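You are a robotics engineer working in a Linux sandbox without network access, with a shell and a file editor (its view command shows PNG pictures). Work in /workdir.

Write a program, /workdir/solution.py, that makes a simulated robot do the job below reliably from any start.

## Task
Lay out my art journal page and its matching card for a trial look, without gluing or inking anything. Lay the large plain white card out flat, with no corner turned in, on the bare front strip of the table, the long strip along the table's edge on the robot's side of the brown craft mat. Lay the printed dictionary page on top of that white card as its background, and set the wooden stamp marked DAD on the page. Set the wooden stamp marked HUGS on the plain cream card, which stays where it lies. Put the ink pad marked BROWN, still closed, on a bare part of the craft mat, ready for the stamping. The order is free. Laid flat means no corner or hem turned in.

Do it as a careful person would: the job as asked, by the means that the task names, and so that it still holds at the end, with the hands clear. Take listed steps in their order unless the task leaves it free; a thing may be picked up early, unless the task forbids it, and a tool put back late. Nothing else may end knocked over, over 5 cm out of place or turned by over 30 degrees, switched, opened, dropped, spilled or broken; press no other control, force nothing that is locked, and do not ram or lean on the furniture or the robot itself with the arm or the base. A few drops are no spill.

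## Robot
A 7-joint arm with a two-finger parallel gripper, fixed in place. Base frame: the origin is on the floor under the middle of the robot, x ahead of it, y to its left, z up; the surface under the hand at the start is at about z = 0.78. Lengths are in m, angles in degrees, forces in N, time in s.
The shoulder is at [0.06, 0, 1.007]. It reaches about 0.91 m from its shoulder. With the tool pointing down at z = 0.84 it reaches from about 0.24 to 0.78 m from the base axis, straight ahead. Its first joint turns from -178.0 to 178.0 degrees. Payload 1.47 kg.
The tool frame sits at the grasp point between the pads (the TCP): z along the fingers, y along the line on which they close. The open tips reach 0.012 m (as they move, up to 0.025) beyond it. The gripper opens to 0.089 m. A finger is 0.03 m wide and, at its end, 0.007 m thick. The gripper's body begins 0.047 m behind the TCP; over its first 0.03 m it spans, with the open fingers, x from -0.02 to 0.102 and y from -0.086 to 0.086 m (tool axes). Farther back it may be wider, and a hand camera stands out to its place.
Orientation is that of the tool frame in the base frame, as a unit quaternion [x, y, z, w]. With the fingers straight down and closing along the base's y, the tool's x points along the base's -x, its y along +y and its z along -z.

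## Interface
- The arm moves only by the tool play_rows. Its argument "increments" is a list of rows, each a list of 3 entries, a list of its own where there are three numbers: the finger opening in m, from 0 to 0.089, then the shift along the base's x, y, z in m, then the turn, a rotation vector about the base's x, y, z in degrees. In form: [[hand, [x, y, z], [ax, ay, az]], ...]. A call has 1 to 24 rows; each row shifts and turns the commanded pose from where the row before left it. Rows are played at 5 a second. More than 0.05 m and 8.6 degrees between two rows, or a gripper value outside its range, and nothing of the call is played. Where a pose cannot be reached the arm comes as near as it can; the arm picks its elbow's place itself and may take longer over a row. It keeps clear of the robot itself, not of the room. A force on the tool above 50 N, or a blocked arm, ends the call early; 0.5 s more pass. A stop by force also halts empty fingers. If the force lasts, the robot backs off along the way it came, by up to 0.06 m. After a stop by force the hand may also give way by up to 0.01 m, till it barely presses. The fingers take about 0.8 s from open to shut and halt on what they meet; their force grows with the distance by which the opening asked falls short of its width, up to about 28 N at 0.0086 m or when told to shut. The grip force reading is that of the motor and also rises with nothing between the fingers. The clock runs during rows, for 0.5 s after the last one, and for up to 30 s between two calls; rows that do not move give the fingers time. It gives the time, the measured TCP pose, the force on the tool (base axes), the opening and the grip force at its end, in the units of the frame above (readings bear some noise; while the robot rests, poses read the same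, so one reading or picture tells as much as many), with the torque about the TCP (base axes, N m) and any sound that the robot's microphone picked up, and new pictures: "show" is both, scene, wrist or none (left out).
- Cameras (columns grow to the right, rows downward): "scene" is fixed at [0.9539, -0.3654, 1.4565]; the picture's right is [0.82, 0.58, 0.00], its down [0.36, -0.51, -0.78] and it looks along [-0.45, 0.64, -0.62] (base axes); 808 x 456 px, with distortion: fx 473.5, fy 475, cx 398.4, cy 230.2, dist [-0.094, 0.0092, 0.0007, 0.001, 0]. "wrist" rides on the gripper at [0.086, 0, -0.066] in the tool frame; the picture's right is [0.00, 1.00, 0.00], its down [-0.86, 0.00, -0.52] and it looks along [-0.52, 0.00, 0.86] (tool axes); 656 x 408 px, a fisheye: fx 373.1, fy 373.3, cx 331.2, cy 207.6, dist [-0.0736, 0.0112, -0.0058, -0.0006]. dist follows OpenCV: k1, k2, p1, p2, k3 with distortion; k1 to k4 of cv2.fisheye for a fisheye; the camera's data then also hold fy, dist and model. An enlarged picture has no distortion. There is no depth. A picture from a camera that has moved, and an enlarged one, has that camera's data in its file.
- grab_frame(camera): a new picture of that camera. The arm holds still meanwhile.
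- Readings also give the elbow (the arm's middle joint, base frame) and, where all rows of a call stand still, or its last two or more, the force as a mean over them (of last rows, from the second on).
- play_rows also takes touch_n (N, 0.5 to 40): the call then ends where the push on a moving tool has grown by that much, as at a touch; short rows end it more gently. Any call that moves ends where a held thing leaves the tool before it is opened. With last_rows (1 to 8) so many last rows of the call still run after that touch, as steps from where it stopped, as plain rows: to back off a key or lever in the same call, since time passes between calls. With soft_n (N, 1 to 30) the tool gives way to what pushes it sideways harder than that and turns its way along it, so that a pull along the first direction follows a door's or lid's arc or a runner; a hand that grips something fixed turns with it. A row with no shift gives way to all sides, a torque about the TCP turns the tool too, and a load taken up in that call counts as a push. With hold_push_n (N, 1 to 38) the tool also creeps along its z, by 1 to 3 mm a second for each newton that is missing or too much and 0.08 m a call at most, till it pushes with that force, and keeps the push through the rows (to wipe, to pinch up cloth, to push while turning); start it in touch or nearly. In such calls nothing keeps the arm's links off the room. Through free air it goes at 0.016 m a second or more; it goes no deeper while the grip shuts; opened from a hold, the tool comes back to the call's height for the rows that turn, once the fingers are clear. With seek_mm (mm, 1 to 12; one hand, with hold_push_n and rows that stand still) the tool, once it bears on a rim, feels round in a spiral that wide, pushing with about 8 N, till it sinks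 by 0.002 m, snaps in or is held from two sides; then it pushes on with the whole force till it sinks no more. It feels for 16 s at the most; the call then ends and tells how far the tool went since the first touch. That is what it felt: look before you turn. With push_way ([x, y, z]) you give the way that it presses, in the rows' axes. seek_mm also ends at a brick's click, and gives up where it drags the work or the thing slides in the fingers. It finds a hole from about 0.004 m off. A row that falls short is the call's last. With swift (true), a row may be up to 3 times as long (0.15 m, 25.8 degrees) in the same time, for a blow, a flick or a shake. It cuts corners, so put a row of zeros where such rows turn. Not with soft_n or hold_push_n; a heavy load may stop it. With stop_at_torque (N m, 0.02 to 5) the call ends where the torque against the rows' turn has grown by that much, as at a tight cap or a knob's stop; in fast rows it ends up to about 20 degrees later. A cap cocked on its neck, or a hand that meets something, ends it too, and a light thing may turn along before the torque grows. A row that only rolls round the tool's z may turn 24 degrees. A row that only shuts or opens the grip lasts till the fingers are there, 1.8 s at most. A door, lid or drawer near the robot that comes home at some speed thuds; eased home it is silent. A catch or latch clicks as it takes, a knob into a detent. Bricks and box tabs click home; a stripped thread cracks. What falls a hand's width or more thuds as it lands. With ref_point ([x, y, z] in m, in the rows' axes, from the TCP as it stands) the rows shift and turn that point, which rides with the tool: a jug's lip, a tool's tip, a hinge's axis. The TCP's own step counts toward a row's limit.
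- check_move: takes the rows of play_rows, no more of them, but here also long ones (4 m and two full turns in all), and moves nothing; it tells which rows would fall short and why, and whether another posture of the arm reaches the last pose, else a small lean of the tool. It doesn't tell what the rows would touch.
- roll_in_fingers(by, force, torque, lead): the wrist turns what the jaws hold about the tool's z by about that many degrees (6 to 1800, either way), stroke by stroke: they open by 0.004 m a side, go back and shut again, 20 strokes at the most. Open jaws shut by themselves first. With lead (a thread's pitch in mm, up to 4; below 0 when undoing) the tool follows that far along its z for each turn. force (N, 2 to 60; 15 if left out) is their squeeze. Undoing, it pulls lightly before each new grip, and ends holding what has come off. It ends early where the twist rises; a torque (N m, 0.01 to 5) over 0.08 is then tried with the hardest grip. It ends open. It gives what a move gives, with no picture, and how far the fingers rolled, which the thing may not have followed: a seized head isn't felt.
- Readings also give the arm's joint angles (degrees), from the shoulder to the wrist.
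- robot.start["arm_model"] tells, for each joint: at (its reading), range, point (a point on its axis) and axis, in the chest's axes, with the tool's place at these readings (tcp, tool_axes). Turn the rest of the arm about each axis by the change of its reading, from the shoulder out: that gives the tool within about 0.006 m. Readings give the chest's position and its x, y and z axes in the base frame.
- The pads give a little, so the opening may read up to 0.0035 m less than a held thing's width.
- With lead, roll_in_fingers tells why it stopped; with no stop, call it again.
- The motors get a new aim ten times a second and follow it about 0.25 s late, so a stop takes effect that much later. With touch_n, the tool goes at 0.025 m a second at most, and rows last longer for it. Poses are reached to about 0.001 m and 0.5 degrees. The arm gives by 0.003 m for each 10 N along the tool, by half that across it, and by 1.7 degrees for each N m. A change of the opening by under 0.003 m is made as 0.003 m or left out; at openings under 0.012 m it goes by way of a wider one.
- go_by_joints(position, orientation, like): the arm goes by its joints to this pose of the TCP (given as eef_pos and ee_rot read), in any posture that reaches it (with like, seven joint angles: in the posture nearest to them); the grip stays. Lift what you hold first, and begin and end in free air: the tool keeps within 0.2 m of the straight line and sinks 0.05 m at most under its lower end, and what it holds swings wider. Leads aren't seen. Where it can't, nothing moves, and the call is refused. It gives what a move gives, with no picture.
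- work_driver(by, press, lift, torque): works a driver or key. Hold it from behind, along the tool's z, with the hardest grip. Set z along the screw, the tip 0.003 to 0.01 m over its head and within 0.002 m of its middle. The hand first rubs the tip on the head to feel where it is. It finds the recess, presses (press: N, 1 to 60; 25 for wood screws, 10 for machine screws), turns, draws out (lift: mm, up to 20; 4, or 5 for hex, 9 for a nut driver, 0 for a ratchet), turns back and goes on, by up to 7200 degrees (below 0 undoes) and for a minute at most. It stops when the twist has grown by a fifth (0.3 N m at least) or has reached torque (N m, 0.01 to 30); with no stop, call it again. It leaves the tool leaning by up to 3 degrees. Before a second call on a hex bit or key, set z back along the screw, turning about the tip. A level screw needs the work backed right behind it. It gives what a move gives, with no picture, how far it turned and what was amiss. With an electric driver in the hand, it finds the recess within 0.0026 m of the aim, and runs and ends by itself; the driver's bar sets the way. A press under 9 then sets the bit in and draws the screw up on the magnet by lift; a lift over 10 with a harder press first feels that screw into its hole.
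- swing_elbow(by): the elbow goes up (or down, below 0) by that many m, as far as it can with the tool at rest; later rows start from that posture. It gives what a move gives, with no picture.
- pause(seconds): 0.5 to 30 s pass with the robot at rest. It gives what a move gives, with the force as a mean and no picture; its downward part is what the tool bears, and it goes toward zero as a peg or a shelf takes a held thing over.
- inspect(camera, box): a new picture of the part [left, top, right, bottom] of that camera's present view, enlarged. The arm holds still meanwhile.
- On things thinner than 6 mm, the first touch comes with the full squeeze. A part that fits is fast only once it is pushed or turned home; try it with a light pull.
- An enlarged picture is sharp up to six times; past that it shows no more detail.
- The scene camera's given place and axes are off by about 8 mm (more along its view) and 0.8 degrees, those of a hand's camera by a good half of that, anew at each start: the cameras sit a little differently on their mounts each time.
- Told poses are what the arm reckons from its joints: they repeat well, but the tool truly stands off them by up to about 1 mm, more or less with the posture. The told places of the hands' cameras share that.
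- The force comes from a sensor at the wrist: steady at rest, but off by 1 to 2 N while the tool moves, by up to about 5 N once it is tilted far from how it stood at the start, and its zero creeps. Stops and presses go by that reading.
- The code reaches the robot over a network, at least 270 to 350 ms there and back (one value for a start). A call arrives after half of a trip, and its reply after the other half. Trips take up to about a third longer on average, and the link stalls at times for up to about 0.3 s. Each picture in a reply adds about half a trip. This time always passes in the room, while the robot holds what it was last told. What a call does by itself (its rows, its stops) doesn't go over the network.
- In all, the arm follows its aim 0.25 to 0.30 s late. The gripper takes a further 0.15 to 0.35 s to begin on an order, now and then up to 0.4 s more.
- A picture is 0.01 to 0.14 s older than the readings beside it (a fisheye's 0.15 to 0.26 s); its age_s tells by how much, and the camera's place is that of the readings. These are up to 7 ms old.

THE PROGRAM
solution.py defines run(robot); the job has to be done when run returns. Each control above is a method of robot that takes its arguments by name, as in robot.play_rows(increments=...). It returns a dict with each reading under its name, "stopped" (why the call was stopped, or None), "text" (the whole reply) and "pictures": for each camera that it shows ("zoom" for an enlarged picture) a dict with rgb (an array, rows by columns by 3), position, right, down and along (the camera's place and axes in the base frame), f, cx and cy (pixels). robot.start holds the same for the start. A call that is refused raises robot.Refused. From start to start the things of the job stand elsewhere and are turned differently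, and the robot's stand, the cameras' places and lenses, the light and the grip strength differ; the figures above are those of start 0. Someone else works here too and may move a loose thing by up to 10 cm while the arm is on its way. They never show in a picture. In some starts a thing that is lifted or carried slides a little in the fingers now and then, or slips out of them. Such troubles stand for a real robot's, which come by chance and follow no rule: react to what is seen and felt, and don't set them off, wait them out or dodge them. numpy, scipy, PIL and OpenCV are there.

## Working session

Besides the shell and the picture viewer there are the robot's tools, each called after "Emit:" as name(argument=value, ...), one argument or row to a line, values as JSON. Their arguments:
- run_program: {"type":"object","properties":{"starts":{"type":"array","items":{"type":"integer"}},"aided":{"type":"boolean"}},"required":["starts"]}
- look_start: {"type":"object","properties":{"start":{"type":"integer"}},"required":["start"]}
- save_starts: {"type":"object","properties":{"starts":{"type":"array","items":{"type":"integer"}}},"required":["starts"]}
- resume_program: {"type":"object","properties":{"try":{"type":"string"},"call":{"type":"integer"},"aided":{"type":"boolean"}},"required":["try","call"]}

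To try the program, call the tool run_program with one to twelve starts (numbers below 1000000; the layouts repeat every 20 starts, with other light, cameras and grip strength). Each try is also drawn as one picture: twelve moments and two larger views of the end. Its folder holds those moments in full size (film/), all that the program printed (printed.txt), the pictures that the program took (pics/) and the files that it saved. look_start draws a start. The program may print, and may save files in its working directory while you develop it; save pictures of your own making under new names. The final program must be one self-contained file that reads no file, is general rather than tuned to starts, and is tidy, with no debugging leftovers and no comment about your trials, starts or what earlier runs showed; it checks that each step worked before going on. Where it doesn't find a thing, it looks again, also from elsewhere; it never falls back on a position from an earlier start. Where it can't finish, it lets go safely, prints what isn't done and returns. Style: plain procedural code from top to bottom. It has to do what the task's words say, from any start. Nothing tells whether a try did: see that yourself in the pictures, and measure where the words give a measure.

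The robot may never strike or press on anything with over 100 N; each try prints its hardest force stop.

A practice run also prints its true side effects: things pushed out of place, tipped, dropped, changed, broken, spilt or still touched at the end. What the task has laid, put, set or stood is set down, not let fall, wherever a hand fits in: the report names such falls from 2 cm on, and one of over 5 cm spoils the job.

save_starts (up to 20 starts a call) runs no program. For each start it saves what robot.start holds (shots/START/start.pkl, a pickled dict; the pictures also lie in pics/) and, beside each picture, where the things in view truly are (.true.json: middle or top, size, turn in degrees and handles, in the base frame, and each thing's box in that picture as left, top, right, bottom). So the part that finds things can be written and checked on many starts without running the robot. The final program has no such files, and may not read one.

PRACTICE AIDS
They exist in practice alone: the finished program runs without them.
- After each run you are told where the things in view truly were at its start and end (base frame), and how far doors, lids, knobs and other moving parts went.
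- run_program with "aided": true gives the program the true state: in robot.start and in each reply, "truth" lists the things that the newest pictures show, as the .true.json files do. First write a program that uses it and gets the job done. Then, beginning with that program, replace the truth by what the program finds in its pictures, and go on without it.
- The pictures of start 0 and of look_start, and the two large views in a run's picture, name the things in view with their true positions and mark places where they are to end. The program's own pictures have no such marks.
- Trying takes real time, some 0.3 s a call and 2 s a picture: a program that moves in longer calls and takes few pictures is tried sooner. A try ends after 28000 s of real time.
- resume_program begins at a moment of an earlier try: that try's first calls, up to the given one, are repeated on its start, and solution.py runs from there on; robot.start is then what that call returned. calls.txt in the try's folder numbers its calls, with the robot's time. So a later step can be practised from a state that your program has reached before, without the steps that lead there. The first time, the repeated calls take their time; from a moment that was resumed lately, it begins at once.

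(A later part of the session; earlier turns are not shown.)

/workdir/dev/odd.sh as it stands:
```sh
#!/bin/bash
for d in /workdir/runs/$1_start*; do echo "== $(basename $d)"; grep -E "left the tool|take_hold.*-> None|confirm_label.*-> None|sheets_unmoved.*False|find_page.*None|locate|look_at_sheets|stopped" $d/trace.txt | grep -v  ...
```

```bash
cd /workdir && cat build.sh && wc -l src/*.py && ls && dev/odd.sh 010
```

```text
#!/bin/bash
cd /workdir
if [ "$1" = final ]; then cat src/[a-z]_*.py > solution.py; else cat src/[a-z]_*.py dev/trace.py > solution.py; fi
python3 -c "import ast;ast.parse(open('solution.py').read())" && wc -l solution.py
  120 src/a_head.py
  202 src/b_pict.py
  192 src/c_find.py
  247 src/d_move.py
  175 src/e_carry.py
  296 src/f_sheets.py
 1232 total
build.sh
dev
pics
runs
shots
solution.py
src
start0
v
== 010_start102
  44.3 look_at_sheets page B(0.0774 0.0069 a97.6) card B(-0.0298 -0.0202 a87.5) unc 0.1190
  92.3 look_at_sheets page B(0.0773 0.0069 a97.6) card B(-0.0298 -0.0202 a87.4) unc 0.1190
 126.1 look_at_sheets page B(0.0762 -0.2787 a95.8) card B(-0.0306 -0.3032 a85.9) unc 0.1176
 152.2 look_at_sheets page B(-0.0245 -0.3028 a86.0) card B(-0.0290 -0.3025 a86.0) unc 0.0010
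 184.7 look_at_sheets page B(0.0264 -0.3309 a0.5) card B(0.0263 -0.3264 a0.5) unc 0.0010
 204.6     play 30 {} P(0.3323 -0.2657 h0.0633 y-48 t-0) o 0.0561 row 10: the held thing left the tool; the commanded pose is now 
 338.7 look_at_sheets page B(0.0267 -0.3303 a0.4) card B(0.0267 -0.3258 a0.4) unc 0.0010
 345.1 locate  BROWN -> B(-0.0089 -0.0690 a78.0) 
== 010_start104
  48.7 look_at_sheets page B(0.0771 0.0067 a97.7) card B(-0.0300 -0.0205 a87.4) unc 0.1193
  83.5 look_at_sheets page B(0.0769 -0.2774 a97.2) card B(-0.0294 -0.3036 a87.0) unc 0.1181
 116.5 look_at_sheets page B(-0.0271 -0.3041 a87.1) card B(-0.0316 -0.3039 a87.1) unc 0.0010
 151.2 look_at_sheets page B(0.0201 -0.3334 a0.4) card B(0.0231 -0.3447 a0.3) unc 0.0055
 295.4 look_at_sheets page B(0.0201 -0.3330 a0.2) card B(0.0201 -0.3330 a0.2) unc 0.0010
 301.9 locate  BROWN -> B(-0.0105 -0.0697 a-107.0) 
== 010_start107
  50.0 look_at_sheets page B(0.0759 0.0066 a97.5) card B(-0.0306 -0.0207 a87.5) unc 0.1182
  85.4 look_at_sheets page B(0.0764 -0.2773 a97.3) card B(-0.0296 -0.3038 a87.1) unc 0.1178
 117.4 look_at_sheets page B(-0.0249 -0.3035 a86.9) card B(-0.0294 -0.3033 a86.9) unc 0.0010
 149.8 look_at_sheets page B(0.0228 -0.3298 a0.2) card B(0.0228 -0.3253 a0.2) unc 0.0010
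 156.9 confirm_label view BROWN B(0.4465 -0.3190 a-175.0) 0.012 -> None 
 156.9 take_hold  BROWN (-0.0100 -0.0700) -> None o 0.0885
 161.6 locate  BROWN -> B(0.4596 -0.2314 a-173.0) 
 275.5     play 28 {} P(-0.3043 -0.4028 h0.0692 y76 t0) o 0.0225 row 10: the held thing left the tool; the commanded pose is now t
 279.5 confirm_label view DAD B(-0.3045 -0.4025 a165.9) 0.012 -> None 
 283.4 locate  DAD -> B(-0.3589 -0.4157 a172.0) 
 303.7     play 26 {} P(-0.0739 -0.3505 h0.0703 y43 t0) o 0.0225 row 21: the held thing left the tool; the commanded pose is now t
 307.6 confirm_label view DAD B(-0.0734 -0.3501 a133.5) 0.012 -> None 
 311.3 locate  DAD -> B(-0.1316 -0.3636 a143.0) 
 353.2 look_at_sheets page B(0.0228 -0.3289 a0.2) card B(0.0228 -0.3244 a0.2) unc 0.0010
 358.6 locate  BROWN -> B(-0.0084 -0.0707 a-125.0) 
== 010_start109
  41.5 look_at_sheets page B(0.0770 0.0064 a97.7) card B(-0.0298 -0.0207 a87.5) unc 0.1187
  90.5 look_at_sheets page B(0.0773 0.0066 a97.6) card B(-0.0297 -0.0204 a87.5) unc 0.1189
 124.0 look_at_sheets page B(0.0776 -0.2786 a96.3) card B(-0.0292 -0.3025 a86.0) unc 0.1182
 153.8 look_at_sheets page B(-0.0284 -0.3034 a86.4) card B(-0.0329 -0.3031 a86.4) unc 0.0010
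 186.0 look_at_sheets page B(0.0233 -0.3343 a0.3) card B(0.0233 -0.3298 a0.3) unc 0.0010
 195.3 confirm_label view BROWN B(0.3033 -0.3807 a74.9) 0.004 -> None 
 195.3 take_hold  BROWN (-0.0100 -0.0700) -> None o 0.0883
 199.4 locate  BROWN -> B(0.2542 -0.3367 a75.9) 
 267.6     play 28 {} P(0.1642 -0.0487 h0.0724 y-34 t10) o 0.0223 row 1: the held thing left the tool; the commanded pose is now t
 346.7 look_at_sheets page B(0.0237 -0.3340 a0.5) card B(0.0237 -0.3295 a0.5) unc 0.0010
 352.9 locate  BROWN -> B(-0.0115 -0.0704 a112.9) 
== 010_start110
  53.2 look_at_sheets page B(0.0769 0.0065 a97.5) card B(-0.0299 -0.0207 a87.3) unc 0.1188
  97.4 look_at_sheets page B(0.0765 0.0066 a97.5) card B(-0.0301 -0.0206 a87.4) unc 0.1185
 132.3 look_at_sheets page B(0.0762 -0.2770 a97.3) card B(-0.0303 -0.3040 a87.4) unc 0.1181
 163.9 look_at_sheets page B(-0.0256 -0.3056 a87.9) card B(-0.0301 -0.3054 a87.9) unc 0.0010
 197.0 look_at_sheets page B(0.0240 -0.3364 a-0.4) card B(0.0240 -0.3319 a-0.4) unc 0.0010
 337.4 look_at_sheets page B(0.0235 -0.3367 a-0.2) card B(0.0235 -0.3322 a-0.2) unc 0.0010
== 010_start111
  45.7 look_at_sheets page B(0.0766 0.0065 a97.4) card B(-0.0299 -0.0205 a87.4) unc 0.1181
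  78.5 look_at_sheets page B(0.0762 -0.2782 a97.2) card B(-0.0302 -0.3050 a87.0) unc 0.1181
 109.7 look_at_sheets page B(-0.0260 -0.3048 a86.9) card B(-0.0305 -0.3045 a86.9) unc 0.0010
 141.8 look_at_sheets page B(0.0238 -0.3356 a3.5) card B(0.0235 -0.3311 a3.5) unc 0.0010
 256.6     play 20 {} P(-0.1215 -0.2923 h0.0701 y56 t-0) o 0.0229 row 13: the held thing left the tool; the commanded pose is now 
 260.3 confirm_label view DAD B(-0.1214 -0.2931 a-34.6) 0.012 -> None 
 264.3 locate  DAD -> B(-0.1669 -0.2773 a-18.0) 
 309.9 look_at_sheets page B(0.0245 -0.3354 a3.4) card B(0.0243 -0.3309 a3.4) unc 0.0010
 315.4 locate  BROWN -> B(-0.0074 -0.0713 a-157.0) 
== 010_start113
  43.0 look_at_sheets page B(0.0764 0.0061 a97.6) card B(-0.0303 -0.0210 a87.5) unc 0.1185
  87.2 look_at_sheets page B(0.0768 0.0067 a97.5) card B(-0.0298 -0.0205 a87.5) unc 0.1183
 123.2 look_at_sheets page B(0.0762 -0.2777 a97.0) card B(-0.0297 -0.3042 a87.3) unc 0.1170
 152.9 look_at_sheets page B(-0.0289 -0.3045 a87.5) card B(-0.0334 -0.3043 a87.5) unc 0.0010
 185.3 look_at_sheets page B(0.0230 -0.3325 a0.9) card B(0.0229 -0.3280 a0.9) unc 0.0010
 204.8 locate  BROWN -> B(0.5379 -0.4403 a-178.9) 
 347.6 look_at_sheets page B(0.0229 -0.3324 a0.9) card B(0.0228 -0.3279 a0.9) unc 0.0010
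 353.6 locate  BROWN -> B(-0.0069 -0.0684 a-111.9) 
== 010_start114
  43.2 look_at_sheets page B(0.0773 0.0068 a97.8) card B(-0.0294 -0.0203 a87.5) unc 0.1190
  76.9 look_at_sheets page B(0.0760 -0.2765 a97.2) card B(-0.0299 -0.3034 a87.4) unc 0.1173
 105.0 look_at_sheets page B(-0.0282 -0.3039 a87.8) card B(-0.0327 -0.3037 a87.8) unc 0.0010
 138.6 look_at_sheets page B(0.0253 -0.3336 a0.4) card B(0.0223 -0.3446 a0.0) unc 0.0054
 204.8 confirm_label view HUGS B(0.3190 -0.1840 a64.0) 0.012 -> None 
 204.8 take_hold  HUGS (0.1397 0.0205) -> None o 0.0884
 208.7 locate  HUGS -> B(0.3131 -0.1957 a64.0) 
 291.7 look_at_sheets page B(0.0243 -0.3316 a0.5) card B(0.0273 -0.3425 a0.1) unc 0.0054
 297.3 locate  BROWN -> B(-0.0086 -0.0721 a-146.0) 
== 010_start115
  55.6 look_at_sheets page B(0.0767 0.0064 a97.6) card B(-0.0301 -0.0207 a87.4) unc 0.1189
 102.0 look_at_sheets page B(0.0766 0.0065 a97.6) card B(-0.0296 -0.0205 a87.4) unc 0.1183
 138.2 look_at_sheets page B(0.0763 -0.2766 a97.3) card B(-0.0299 -0.3039 a87.3) unc 0.1179
 169.0 look_at_sheets page B(-0.0246 -0.3047 a87.8) card B(-0.0291 -0.3046 a87.8) unc 0.0010
 204.1 look_at_sheets page B(0.0251 -0.3332 a0.2) card B(0.0251 -0.3287 a0.2) unc 0.0010
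 212.7 confirm_label view BROWN B(0.3265 -0.2914 a-151.0) 0.004 -> None 
 212.7 take_hold  BROWN (-0.0100 -0.0700) -> None o 0.0884
 217.2 locate  BROWN -> B(0.3872 -0.2364 a-153.0) 
 358.1 look_at_sheets page B(0.0255 -0.3332 a0.1) card B(0.0255 -0.3287 a0.1) unc 0.0010
 363.6 locate  BROWN -> B(-0.0075 -0.0707 a-101.0) 
== 010_start117
  41.7 look_at_sheets page B(0.0769 0.0067 a97.7) card B(-0.0303 -0.0204 a87.5) unc 0.1192
  74.3 look_at_sheets page B(0.0762 -0.2773 a96.9) card B(-0.0300 -0.3032 a86.8) unc 0.1178
 104.9 look_at_sheets page B(-0.0242 -0.3039 a86.8) card B(-0.0287 -0.3036 a86.8) unc 0.0010
 136.9 look_at_sheets page B(0.0240 -0.3327 a0.8) card B(0.0239 -0.3282 a0.8) unc 0.0010
 282.1 look_at_sheets page B(0.0240 -0.3332 a0.8) card B(0.0239 -0.3287 a0.8) unc 0.0010
 287.7 locate  BROWN -> B(-0.0066 -0.0701 a83.0) 
== 010_start118
  41.7 look_at_sheets page B(0.0773 0.0065 a97.6) card B(-0.0301 -0.0206 a87.4) unc 0.1193
  74.6 look_at_sheets page B(0.0758 -0.2799 a95.8) card B(-0.0312 -0.3040 a85.8) unc 0.1180
 102.9 look_at_sheets page B(-0.0285 -0.3033 a85.9) card B(-0.0329 -0.3030 a85.9) unc 0.0010
 135.0 look_at_sheets page B(0.0235 -0.3357 a180.0) card B(0.0235 -0.3312 a-0.0) unc 0.0010
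 157.3     play 40 {} P(0.3634 -0.2835 h0.0639 y11 t-0) o 0.0559 row 19: the held thing left the tool; the commanded pose is now t
 160.8 confirm_label view BROWN B(0.3631 -0.2840 a-79.6) 0.012 -> None 
 165.5 locate  BROWN -> B(0.4145 -0.3146 a-90.0) 
 304.8 look_at_sheets page B(0.0237 -0.3347 a0.2) card B(0.0237 -0.3302 a0.2) unc 0.0010
 310.1 locate  BROWN -> B(-0.0109 -0.0696 a-37.0) 
== 010_start119
  42.8 look_at_sheets page B(0.0766 0.0068 a97.5) card B(-0.0297 -0.0201 a87.6) unc 0.1178
  75.8 look_at_sheets page B(0.0755 -0.2775 a97.2) card B(-0.0305 -0.3040 a87.2) unc 0.1174
 105.0 look_at_sheets page B(-0.0285 -0.3036 a87.2) card B(-0.0330 -0.3034 a87.2) unc 0.0010
 137.8 look_at_sheets page B(0.0262 -0.3381 a6.0) card B(0.0257 -0.3336 a6.0) unc 0.0010
 146.5 confirm_label view BROWN B(0.4024 -0.3770 a-96.1) 0.004 -> None 
 146.5 take_hold  BROWN (-0.0100 -0.0700) -> None o 0.0888
 151.3 locate  BROWN -> B(0.4803 -0.4001 a-95.1) 
 290.7 look_at_sheets page B(0.0258 -0.3380 a6.0) card B(0.0253 -0.3336 a6.0) unc 0.0010
 296.4 locate  BROWN -> B(-0.0090 -0.0702 a-37.1) 
```

```bash
cd /workdir && cat src/a_head.py src/b_pict.py src/c_find.py
```

```text
"""Lay out an art journal page and its matching card for a trial look.

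The white card and the dictionary page that overlaps it are slid together under
the fingertips to the table's front strip, where the page is slid over the card.
The ink pad and the two stamps are then lifted to their places. Everything is
found with the hand camera, and each step is checked in a new picture.

A box is a rectangle on the table: (middle xy, turn in degrees, (length, width)).
"""
from types import SimpleNamespace

import cv2
import numpy as np
from scipy.optimize import least_squares
from scipy.spatial.transform import Rotation

TABLE_Z = 0.78
MAT_SIZE = (0.457, 0.381)
CARD_SIZE = (0.203, 0.140)
PAGE_SIZE = (0.201, 0.155)
CREAM_SIZE = (0.162, 0.111)
PRINT_SIZE = (0.171, 0.137)

# What is lifted: its size, its height, and its lettering as (text, width, height, place, stroke).
THINGS = {
    "BROWN": ((0.095, 0.068), 0.020, [("BROWN", 0.077, 0.0135, 0.0115, 18),
                                      ("DYE INK PAD", 0.073, 0.0085, -0.0175, 12)]),
    "HUGS": ((0.060, 0.035), 0.0255, [("HUGS", 0.0365, 0.017, 0.0, 30)]),
    "DAD": ((0.060, 0.035), 0.0255, [("DAD", 0.028, 0.017, 0.0, 30)]),
}
STAMP_FRAME = (0.0535, 0.029)

SHOULDER = np.array([0.06, 0.0, 1.007])
LONGEST_SPAN = 0.63
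CAMERA_ON_TOOL = np.array([0.086, 0.0, -0.066])
OPEN = 0.089
MAP_STEP = 0.004
HOVER = 0.065
LIFT = 0.04
SAFE_HEIGHT = 0.2
SURVEY_HEIGHT = 0.45
# Looks over the table: the place (along and across the mat), the camera's height, and its turn.
SURVEY = [((0.40, -0.08), 0.45, -15), ((0.36, -0.29), 0.45, -10), ((0.10, -0.14), 0.36, -80),
          ((0.0, -0.27), 0.42, 0), ((-0.10, -0.14), 0.36, 80), ((-0.30, -0.27), 0.45, 15)]
UP = np.array([0.0, 0.0, 1.0])


class Failed(Exception):
    """A step could not be done."""


# ---------------------------------------------------------------- geometry

def wrap(angle, period=360.0):
    return (angle + period / 2) % period - period / 2


def heading(angle):
    return np.array([np.cos(np.radians(angle)), np.sin(np.radians(angle))])


def bearing(vector):
    return float(np.degrees(np.arctan2(vector[1], vector[0])))


def at_height(xy, height):
    xy = np.asarray(xy, float)
    return np.concatenate([xy, np.full(xy.shape[:-1] + (1,), TABLE_Z + height)], axis=-1)


def box_axes(box):
    return np.array([heading(box[1]), heading(box[1] + 90)])


def from_box(box, local):
    return box[0] + np.asarray(local, float) @ box_axes(box)


def into_box(box, xy):
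    return (np.asarray(xy, float) - box[0]) @ box_axes(box).T


def corners(box):
    return from_box(box, np.array([[-1, -1], [1, -1], [1, 1], [-1, 1]]) * box[2] / 2)


def gap(box, xy):
    """Distance of points from a box's outline, below zero inside it."""
    over = np.abs(into_box(box, xy)) - np.array(box[2]) / 2
    return np.linalg.norm(np.maximum(over, 0), axis=-1) + np.minimum(over.max(axis=-1), 0)


def outline(box, spacing):
    """Points along a box's sides, short of the corners, and their outward normals."""
    points, normals = [], []
    ends = corners(box)
    for side in range(4):
        a, b = ends[side], ends[(side + 1) % 4]
        share = np.linspace(0.05, 0.95, max(3, int(np.linalg.norm(b - a) / spacing)))
        points.append(a + share[:, None] * (b - a))
        normals.append(np.tile(heading(box[1] + 90 * (side - 1)), (len(share), 1)))
    return np.vstack(points), np.vstack(normals)


def grid(box, step):
    """Points that fill a box, as rows (along its width) by columns (along its length)."""
    along, across = [(np.arange(n) - (n - 1) / 2) * step
                     for n in np.round(np.array(box[2]) / step).astype(int)]
    return from_box(box, np.stack(np.meshgrid(along, across), axis=-1))


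def carried(box, pivot, shift, turn):
    """A box after the hand at the pivot has shifted and turned it."""
    return from_box((pivot + shift, turn), box[0] - pivot), box[1] + turn, box[2]


def shifted(box, change):
    return box[0] + change[:2], box[1] + change[2], box[2]


# ---------------------------------------------------------------- pictures

def project(view, points):
    """Pixels of base-frame points, and whether they lie in front of the lens."""
    ray = (points - view["position"]) @ view["axes"].T
    depth = np.maximum(ray[..., 2], 1e-3)
    x, y = ray[..., 0] / depth, ray[..., 1] / depth
    r2 = x * x + y * y + 1e-12
    ahead = ray[..., 2] > 0.01
    k = view.get("dist")
    if view.get("model") == "fisheye":
        t = np.arctan(np.sqrt(r2))
        scale = t * (1 + k[0] * t**2 + k[1] * t**4 + k[2] * t**6 + k[3] * t**8) / np.sqrt(r2)
        x, y = x * scale, y * scale
        ahead &= t < 1.15
    elif k is not None:
        scale = 1 + k[0] * r2 + k[1] * r2**2 + k[4] * r2**3
        x, y = (x * scale + 2 * k[2] * x * y + k[3] * (r2 + 2 * x * x),
                y * scale + 2 * k[3] * x * y + k[2] * (r2 + 2 * y * y))
        ahead &= r2 < 2.0
    pixels = np.stack([view["cx"] + view["f"] * x, view["cy"] + view.get("fy", view["f"]) * y], axis=-1)
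    return pixels, ahead


def make_view(picture, tool=None, mount=np.zeros(6)):
    """A picture with its camera; a hand camera's is corrected by the mount's error."""
    view = dict(picture, tool=tool, picture=picture)
    view["position"] = np.array(picture["position"], float)
    view["axes"] = np.array([picture["right"], picture["down"], picture["along"]], float)
    view["clear"] = np.ones(picture["rgb"].shape[:2], np.uint8)
    if tool is not None:
        view["position"], view["axes"] = remounted(view, mount)
        hide_fingers(view)
    return view


def remounted(view, mount):
    turn, picture = view["tool"][1], view["picture"]
    told = np.array([picture["right"], picture["down"], picture["along"]], float)
    return (np.array(picture["position"]) + turn.apply(mount[:3]),
            Rotation.from_rotvec(turn.apply(mount[3:])).apply(told))


def hide_fingers(view):
    position, turn, opening = view["tool"]
    inner, end = opening / 2, tip_length(opening)
    parts = [((-0.022, 0.021), (inner - 0.006, inner + 0.018), (-0.04, end + 0.004)),
             ((-0.020, 0.020), (inner - 0.006, inner + 0.040), (-0.06, end - 0.036))]
    for side in (-1, 1):
        for spans in parts:
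            block = np.stack(np.meshgrid(*[np.linspace(*s, 4) for s in spans]), axis=-1).reshape(-1, 3)
            pixels, ahead = project(view, position + turn.apply(block * [1, side, 1]))
            if ahead.sum() > 2:
                hull = cv2.convexHull(np.clip(pixels[ahead], -20000, 20000).astype(np.int32))
                cv2.fillConvexPoly(view["clear"], hull, 0)


def tip_length(opening):
    """How far the fingertips reach beyond the TCP."""
    return float(np.interp(opening, [0.0, 0.03, 0.06, 0.08, OPEN], [0.0245, 0.0248, 0.0208, 0.0155, 0.012]))


def sample(view, xy, height=0.0, blur=0.0):
    """Colours at a 2-D array of places on a level plane, and which of them are in sight."""
    points = at_height(xy, height)
    pixels, ahead = project(view, points)
    pixels = np.clip(pixels, -100, 10000).astype(np.float32)
    rgb = view["rgb"].astype(np.float32)
    sigma = blur * view["f"] / np.linalg.norm(points.mean(axis=(0, 1)) - view["position"])
    if sigma > 0.4:
        rgb = cv2.GaussianBlur(rgb, (0, 0), sigma)
    colours = cv2.remap(rgb, pixels, None, cv2.INTER_LINEAR, borderMode=cv2.BORDER_REPLICATE)
    seen = cv2.remap(view["clear"], pixels, None, cv2.INTER_NEAREST, borderValue=0)
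    return colours, ahead & (seen > 0)


def brownness(rgb):
    return (rgb[..., 0] - rgb[..., 2]) / (rgb.sum(axis=-1) + 30)


def whiteness(rgb):
    return np.log(rgb[..., 2] + rgb[..., 1] + 20)


def box_stencil(size, angle, step, margin):
    """Distances from the outline of a turned box, on a square of pixels around its middle."""
    side = (2 * int((np.hypot(*size) / 2 + margin) / step) + 1) * step
    return gap((np.zeros(2), angle, size), grid((np.zeros(2), 0.0, (side, side)), step))


def best_box(field, area, step, size, angles, kernel):
    """The box at which kernel(angle) fits a field of values on grid(area, step) best."""
    best = (-np.inf, None)
    places = grid(area, step)
    for angle in angles:
        score = cv2.filter2D(field.astype(np.float32), -1, kernel(angle).astype(np.float32),
                             borderType=cv2.BORDER_CONSTANT)
        row, column = np.unravel_index(np.argmax(score), score.shape)
        if score[row, column] > best[0]:
            best = (float(score[row, column]), (places[row, column], area[1] + angle, size))
    return best


def edge_points(view, box, feature, reach, least, height=0.0):
    """Places near a box's outline where a feature drops outward by at least so much."""
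    points, normals = outline(box, 0.005)
    offsets = np.arange(-reach - 0.003, reach + 0.0031, 0.0005)
    line = points[:, None] + offsets[None, :, None] * normals[:, None]
    tangent = normals[:, None, ::-1] * [-1, 1]
    shots = [sample(view, line + aside * tangent, height, 0.0005) for aside in (-0.0015, 0.0, 0.0015)]
    profile = cv2.GaussianBlur(feature(np.mean([s[0] for s in shots], axis=0)), (7, 1), 1.2)
    drop = profile[:, :-6] - profile[:, 6:]
    rows = np.arange(len(points))
    peak = drop[:, 1:-1].argmax(axis=1) + 1
    before, top, after = (drop[rows, peak + k] for k in (-1, 0, 1))
    between = np.clip(0.5 * (after - before) / np.maximum(2 * top - before - after, 1e-9), -1, 1)
    found = offsets[peak + 3] + 0.0005 * between
    good = shots[1][1].all(axis=1) & (top > least)
    return (points + found[:, None] * normals)[good]


def fit_box(box, points):
    """The box moved onto points of its outline."""
    def misfit(change):
        return np.concatenate([gap(shifted(box, change), points), change * [0.02, 0.02, 0.00005]])
    change = np.zeros(3)
    for scale in (0.003, 0.0008):
        change = least_squares(misfit, change, loss="cauchy", f_scale=scale, x_scale=[1, 1, 500]).x
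    return shifted(box, change)


# ---------------------------------------------------------------- the mat and the table

def find_mat(views, area, step):
    """The brown rectangle on the grey table, its width pointing away from the robot."""
    places = grid(area, step)
    total, count = np.zeros(places.shape[:2]), np.zeros(places.shape[:2])
    for view in views:
        rgb, seen = sample(view, places, blur=step / 3)
        if seen.any():
            brown = brownness(rgb)
            total += seen * np.clip((brown - np.percentile(brown[seen], 25) - 0.07) / 0.05, -1, 1)
            count += seen

    def kernel(angle):
        away = box_stencil(MAT_SIZE, angle, step, 0.04)
        inner, outer = (away < 0) & (away > -0.045), (away > 0) & (away < 0.035)
        return 0.5 * inner / inner.sum() - 0.5 * outer / outer.sum()

    score, mat = best_box(total / np.maximum(count, 1), area, step, MAT_SIZE, np.arange(0, 180, 3.0), kernel)
    if into_box(mat, SHOULDER[:2])[1] > 0:
        mat = (mat[0], mat[1] - 180, MAT_SIZE)
    return score, mat


def calibrate(views, mat):
    """The hand camera's mounting error and the mat, from the mat's edges in several views."""
    mount = np.zeros(6)
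    for reach in (0.016, 0.005):
        rays = []
        for view in views:
            view = make_view(view["picture"], view["tool"], mount)
            points = at_height(edge_points(view, mat, brownness, reach, 0.025), 0.0)
            rays.append((points - view["position"]) @ view["axes"].T)

        def misfit(x):
            parts = [x[3:6] * 0.1, x[6:] * 0.05]
            for view, ray in zip(views, rays):
                position, axes = remounted(view, x[3:])
                way = ray @ axes
                hits = position + way * ((TABLE_Z - position[2]) / way[:, 2:])
                parts.append(gap(shifted(mat, x[:3]), hits[:, :2]))
            return np.concatenate(parts)

        x = np.concatenate([np.zeros(3), mount])
        for scale in (0.004, 0.001):
            x = least_squares(misfit, x, loss="cauchy", f_scale=scale, x_scale=[1, 1, 300, 1, 1, 1, 3, 3, 3]).x
        fitting = int(np.sum(np.abs(misfit(x)) < 0.0015))
        mat, mount = shifted(mat, x[:3]), x[3:]
    return mount, mat, fitting


def find_table_edge(views, mat):
    """How far the table's front edge lies in front of the mat's middle, or None."""
    step = 0.002
    band = (from_box(mat, [0.0, -0.5]), mat[1], (0.7, 0.5))
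    places = grid(band, step)
    jumps = []
    for view in views:
        rgb, seen = sample(view, places, blur=step)
        jump = np.abs(np.log(rgb[4:] + 20) - np.log(rgb[:-4] + 20)).max(axis=-1)
        jumps.append(np.where(seen[4:] & seen[:-4], np.minimum(jump, 0.25), np.nan))
    jumps = np.hstack(jumps)
    known = np.isfinite(jumps).sum(axis=1)
    strength = np.nansum(jumps, axis=1) / np.maximum(known, 100)
    if strength.max() < 0.12:
        return None
    rows = np.flatnonzero(strength > 0.8 * strength.max())
    rows = rows[rows > rows.max() - 6]
    return float(-into_box(mat, places[rows + 2, 0])[:, 1].mean())


# ---------------------------------------------------------------- the sheets

def fine_marks(rgb, step, dark):
    """How much darker (or lighter) than its near surroundings each pixel is; edges and glare give nothing."""
    width = 2 * round(0.004 / step) + 1
    return cv2.morphologyEx(np.log(rgb.mean(axis=-1) + 30), cv2.MORPH_BLACKHAT if dark else cv2.MORPH_TOPHAT,
                            np.ones((width, width), np.uint8))


def find_page(view, area):
    """The dictionary page, by its block of print and its outline; None if it isn't in sight."""
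    step = 0.002
    rgb, seen = sample(view, grid(area, step / 2), 0.001)
    marks = cv2.GaussianBlur(fine_marks(rgb, step / 2, dark=True), (0, 0), 1.5) + 0.004
    ink = np.clip(np.log(marks / np.median(marks[seen])) - 0.4, 0, 0.7) / 0.7 * seen
    ink = cv2.resize(ink, grid(area, step).shape[1::-1], interpolation=cv2.INTER_AREA)

    def kernel(angle):
        away = box_stencil(PRINT_SIZE, angle, step, 0.01)
        block, rim, margin = away < 0, (away < 0) & (away > -0.007), (away > 0.001) & (away < 0.006)
        return 0.6 * block / block.sum() + 0.4 * rim / rim.sum() - 0.7 * margin / margin.sum()

    score, page = best_box(ink, area, step, PAGE_SIZE, np.arange(0, 180, 2.0), kernel)
    if score < 0.3:
        return None
    for reach in (0.006, 0.003):
        points = edge_points(view, page, whiteness, reach, 0.05, 0.001)
        page = fit_box(page, points)
    return page if np.sum(np.abs(gap(page, points)) < 0.002) * 0.005 > PAGE_SIZE[0] else None


def paper_level(view, page):
    """The whiteness of the page's unprinted margins."""
    margin = outline((page[0], page[1], np.array(PAGE_SIZE) - 0.011), 0.004)[0]
    rgb, seen = sample(view, margin[None], 0.001)
    return float(np.median(whiteness(rgb)[seen])) if seen.any() else float(whiteness(rgb).max())


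def find_card(view, area, size, covers, level):
    """A plain card that may lie partly under the covers; None if too little of it shows."""
    step = 0.002
    places = grid(area, step)
    rgb, seen = sample(view, places, 0.001, step / 2)
    for cover in covers:
        seen &= gap(cover, places) > 0.004
    white = whiteness(rgb)
    slope = np.array(np.gradient(white))
    steep = np.hypot(*slope) + 1e-6
    slope *= seen * (white > level - 0.35) * np.clip((steep - 0.012) / 0.025, 0, 1) / steep
    outward = -np.gradient(slope[0], axis=0) - np.gradient(slope[1], axis=1)
    dark = seen * np.clip((level - 0.18 - white) / 0.1, 0, 1)

    def kernel(angle):
        return np.clip(0.5 - box_stencil(size, angle, step, 0.004) / step, 0, 1)

    field = step * (outward - 0.06 * dark)
    score, card = best_box(field, area, step, size, np.arange(0, 180, 2.0), kernel)
    if score < 0.6 * size[0]:
        return None
    for reach in (0.006, 0.003):
        points = edge_points(view, card, whiteness, reach, 0.05, 0.0005)
        for cover in covers:
            points = points[gap(cover, points) > 0.003]
        card = fit_box(card, points)
    return card if len(points) * 0.005 > 0.5 * size[0] else None


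# ---------------------------------------------------------------- the stamps and the ink pad

def label_picture(name, step):
    """The print on a thing's top, as it should look."""
    size, _, lines = THINGS[name]
    fine = 0.00025
    face = (np.zeros(2), 0.0, np.array(size) - 0.003)
    places = grid(face, fine)
    ink = np.zeros(places.shape[:2], np.float32)
    for text, width, height, place, stroke in lines:
        word = np.zeros((200, 1400), np.uint8)
        cv2.putText(word, text, (30, 160), cv2.FONT_HERSHEY_SIMPLEX, 5, 255, stroke)
        left, top, wide, high = cv2.boundingRect(word)
        columns, rows = round(width / fine), round(height / fine)
        word = cv2.resize(word[top:top + high, left:left + wide], (columns, rows), interpolation=cv2.INTER_AREA)
        top, left = (len(ink) - rows) // 2 + round(place / fine), (ink.shape[1] - columns) // 2
        ink[top:top + rows, left:left + columns] = word[::-1] / 255
    if name != "BROWN":
        ink = ink + (np.abs(gap((np.zeros(2), 0.0, STAMP_FRAME), places)) < 0.0004)
    ink = cv2.GaussianBlur(ink.astype(np.float32), (0, 0), 0.6 * max(step, 0.001) / fine)
    return cv2.resize(ink, grid(face, step).shape[1::-1], interpolation=cv2.INTER_AREA)


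def right_colour(view, name, box):
    rgb = sample(view, grid((box[0], box[1], np.array(box[2]) - 0.006), 0.002), THINGS[name][1])[0]
    return np.percentile(brownness(rgb), 75) > 0.05


def match_label(view, name, middle, reach, step, angles, count=1):
    """The best few (score, box) for a thing's top within reach of a place."""
    size, height, _ = THINGS[name]
    label = label_picture(name, step)
    side = 2 * reach + np.hypot(*size)
    rgb, seen = sample(view, grid((middle, 0.0, (side, side)), step), height, 0.5 * max(step, 0.001))
    marks = fine_marks(rgb, step, dark=name != "BROWN") * seen
    marks += 0.01 * (np.indices(marks.shape).sum(axis=0) % 2)
    centre = (len(marks) - 1) / 2
    found = []
    for angle in angles:
        turned = cv2.warpAffine(marks, cv2.getRotationMatrix2D((centre, centre), float(angle), 1.0),
                                marks.shape, borderMode=cv2.BORDER_REPLICATE)
        scores = cv2.matchTemplate(turned, label, cv2.TM_CCOEFF_NORMED)
        for _ in range(count):
            _, score, _, spot = cv2.minMaxLoc(scores)
            local = (np.array(spot) + (np.array(label.shape[::-1]) - 1) / 2 - centre) * step
            found.append((score, (from_box((middle, angle), local), float(angle), size)))
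            cv2.circle(scores, spot, int(0.03 / step), -1.0, -1)
    best = []
    for score, box in sorted(found, key=lambda item: -item[0]):
        if len(best) < count and all(np.linalg.norm(box[0] - other[0]) > 0.03 for _, other in best):
            best.append((score, box))
    return best


def sharp_match(view, name, middle, reach):
    _, box = match_label(view, name, middle, reach, 0.0015, np.arange(0, 360, 6))[0]
    return match_label(view, name, box[0], 0.006, 0.0005, box[1] + np.arange(-6, 6.1, 1))[0]


def read_label(view, name, middle, reach):
    """The thing's box if its lettering is read near that place, else None."""
    score, box = sharp_match(view, name, middle, reach)
    if score < (0.66 if name == "BROWN" else 0.74) or not right_colour(view, name, box):
        return None
    for other in THINGS:
        if other != name and THINGS[other][0] == box[2]:
            if match_label(view, other, box[0], 0.006, 0.0005, [box[1], box[1] + 180])[0][0] > score:
                return None
    return box


def confirm_label(view, name, expected, reach):
    """The thing's box if it lies as expected within reach, else None; glare may hide some of its letters."""
    score, box = sharp_match(view, name, expected[0], 0.02)
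    agrees = np.linalg.norm(box[0] - expected[0]) < reach and abs(wrap(box[1] - expected[1])) < 6
    return box if agrees and score > 0.38 else None


# ---------------------------------------------------------------- everything else on the table

def clutter_picture(view, mat, edge, known):
    """On a grid over the table: 1 where a view shows something else than table, 0 where not, -1 unseen."""
    places = grid(map_area(mat), MAP_STEP)
    rgb, seen = sample(view, places, blur=MAP_STEP / 2)
    depth = into_box(mat, places)[..., 1]
    table = (depth > 0.012 - edge) & (gap(mat, places) > 0.01)
    logs = np.log(rgb + 20)
    tint = logs - logs.mean(axis=-1, keepdims=True)
    strip = seen & table & (depth < -MAT_SIZE[1] / 2)
    plain = np.median(tint[strip if strip.sum() > 200 else seen], axis=0)
    sharp = cv2.morphologyEx(logs.mean(axis=-1), cv2.MORPH_GRADIENT, np.ones((3, 3), np.uint8))
    busy = seen & table & ((np.abs(tint - plain).max(axis=-1) > 0.09) | (sharp > 0.16))
    for name, box in known.items():
        for height in (0.0, THINGS[name][1]):
            busy &= gap(box, through(view, at_height(places, 0.0), height)) > 0.02
    busy = cv2.morphologyEx(busy.astype(np.uint8), cv2.MORPH_CLOSE, np.ones((7, 7), np.uint8))
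    _, blobs, stats, _ = cv2.connectedComponentsWithStats(busy)
    busy[stats[blobs, cv2.CC_STAT_AREA] * MAP_STEP**2 < 0.0006] = 0
    return np.where(seen, busy.astype(np.int8), np.int8(-1))


def map_area(mat):
    return from_box(mat, [0.0, -0.1]), mat[1], (2.0, 1.0)


def through(view, points, height):
    """Where the camera's rays through points cross the level plane at a height."""
    way = points - view["position"]
    share = (TABLE_Z + height - view["position"][2]) / np.minimum(way[..., 2:], -1e-3)
    return view["position"][:2] + way[..., :2] * share


def cluttered(job, points):
    """Which points may lie within something: those that every view that sees them shows as busy."""
    area = map_area(job.mat)
    busy, free = np.zeros(points.shape[:-1], bool), np.zeros(points.shape[:-1], bool)
    for view, picture in job.clutter:
        cell = (into_box(area, through(view, points, 0.0)) + np.array(area[2]) / 2) / MAP_STEP
        cell = np.clip(cell.astype(int), 0, np.array(picture.shape[::-1]) - 1)
        value = picture[cell[..., 1], cell[..., 0]]
        busy |= value == 1
        free |= value == 0
    return busy & ~free
```

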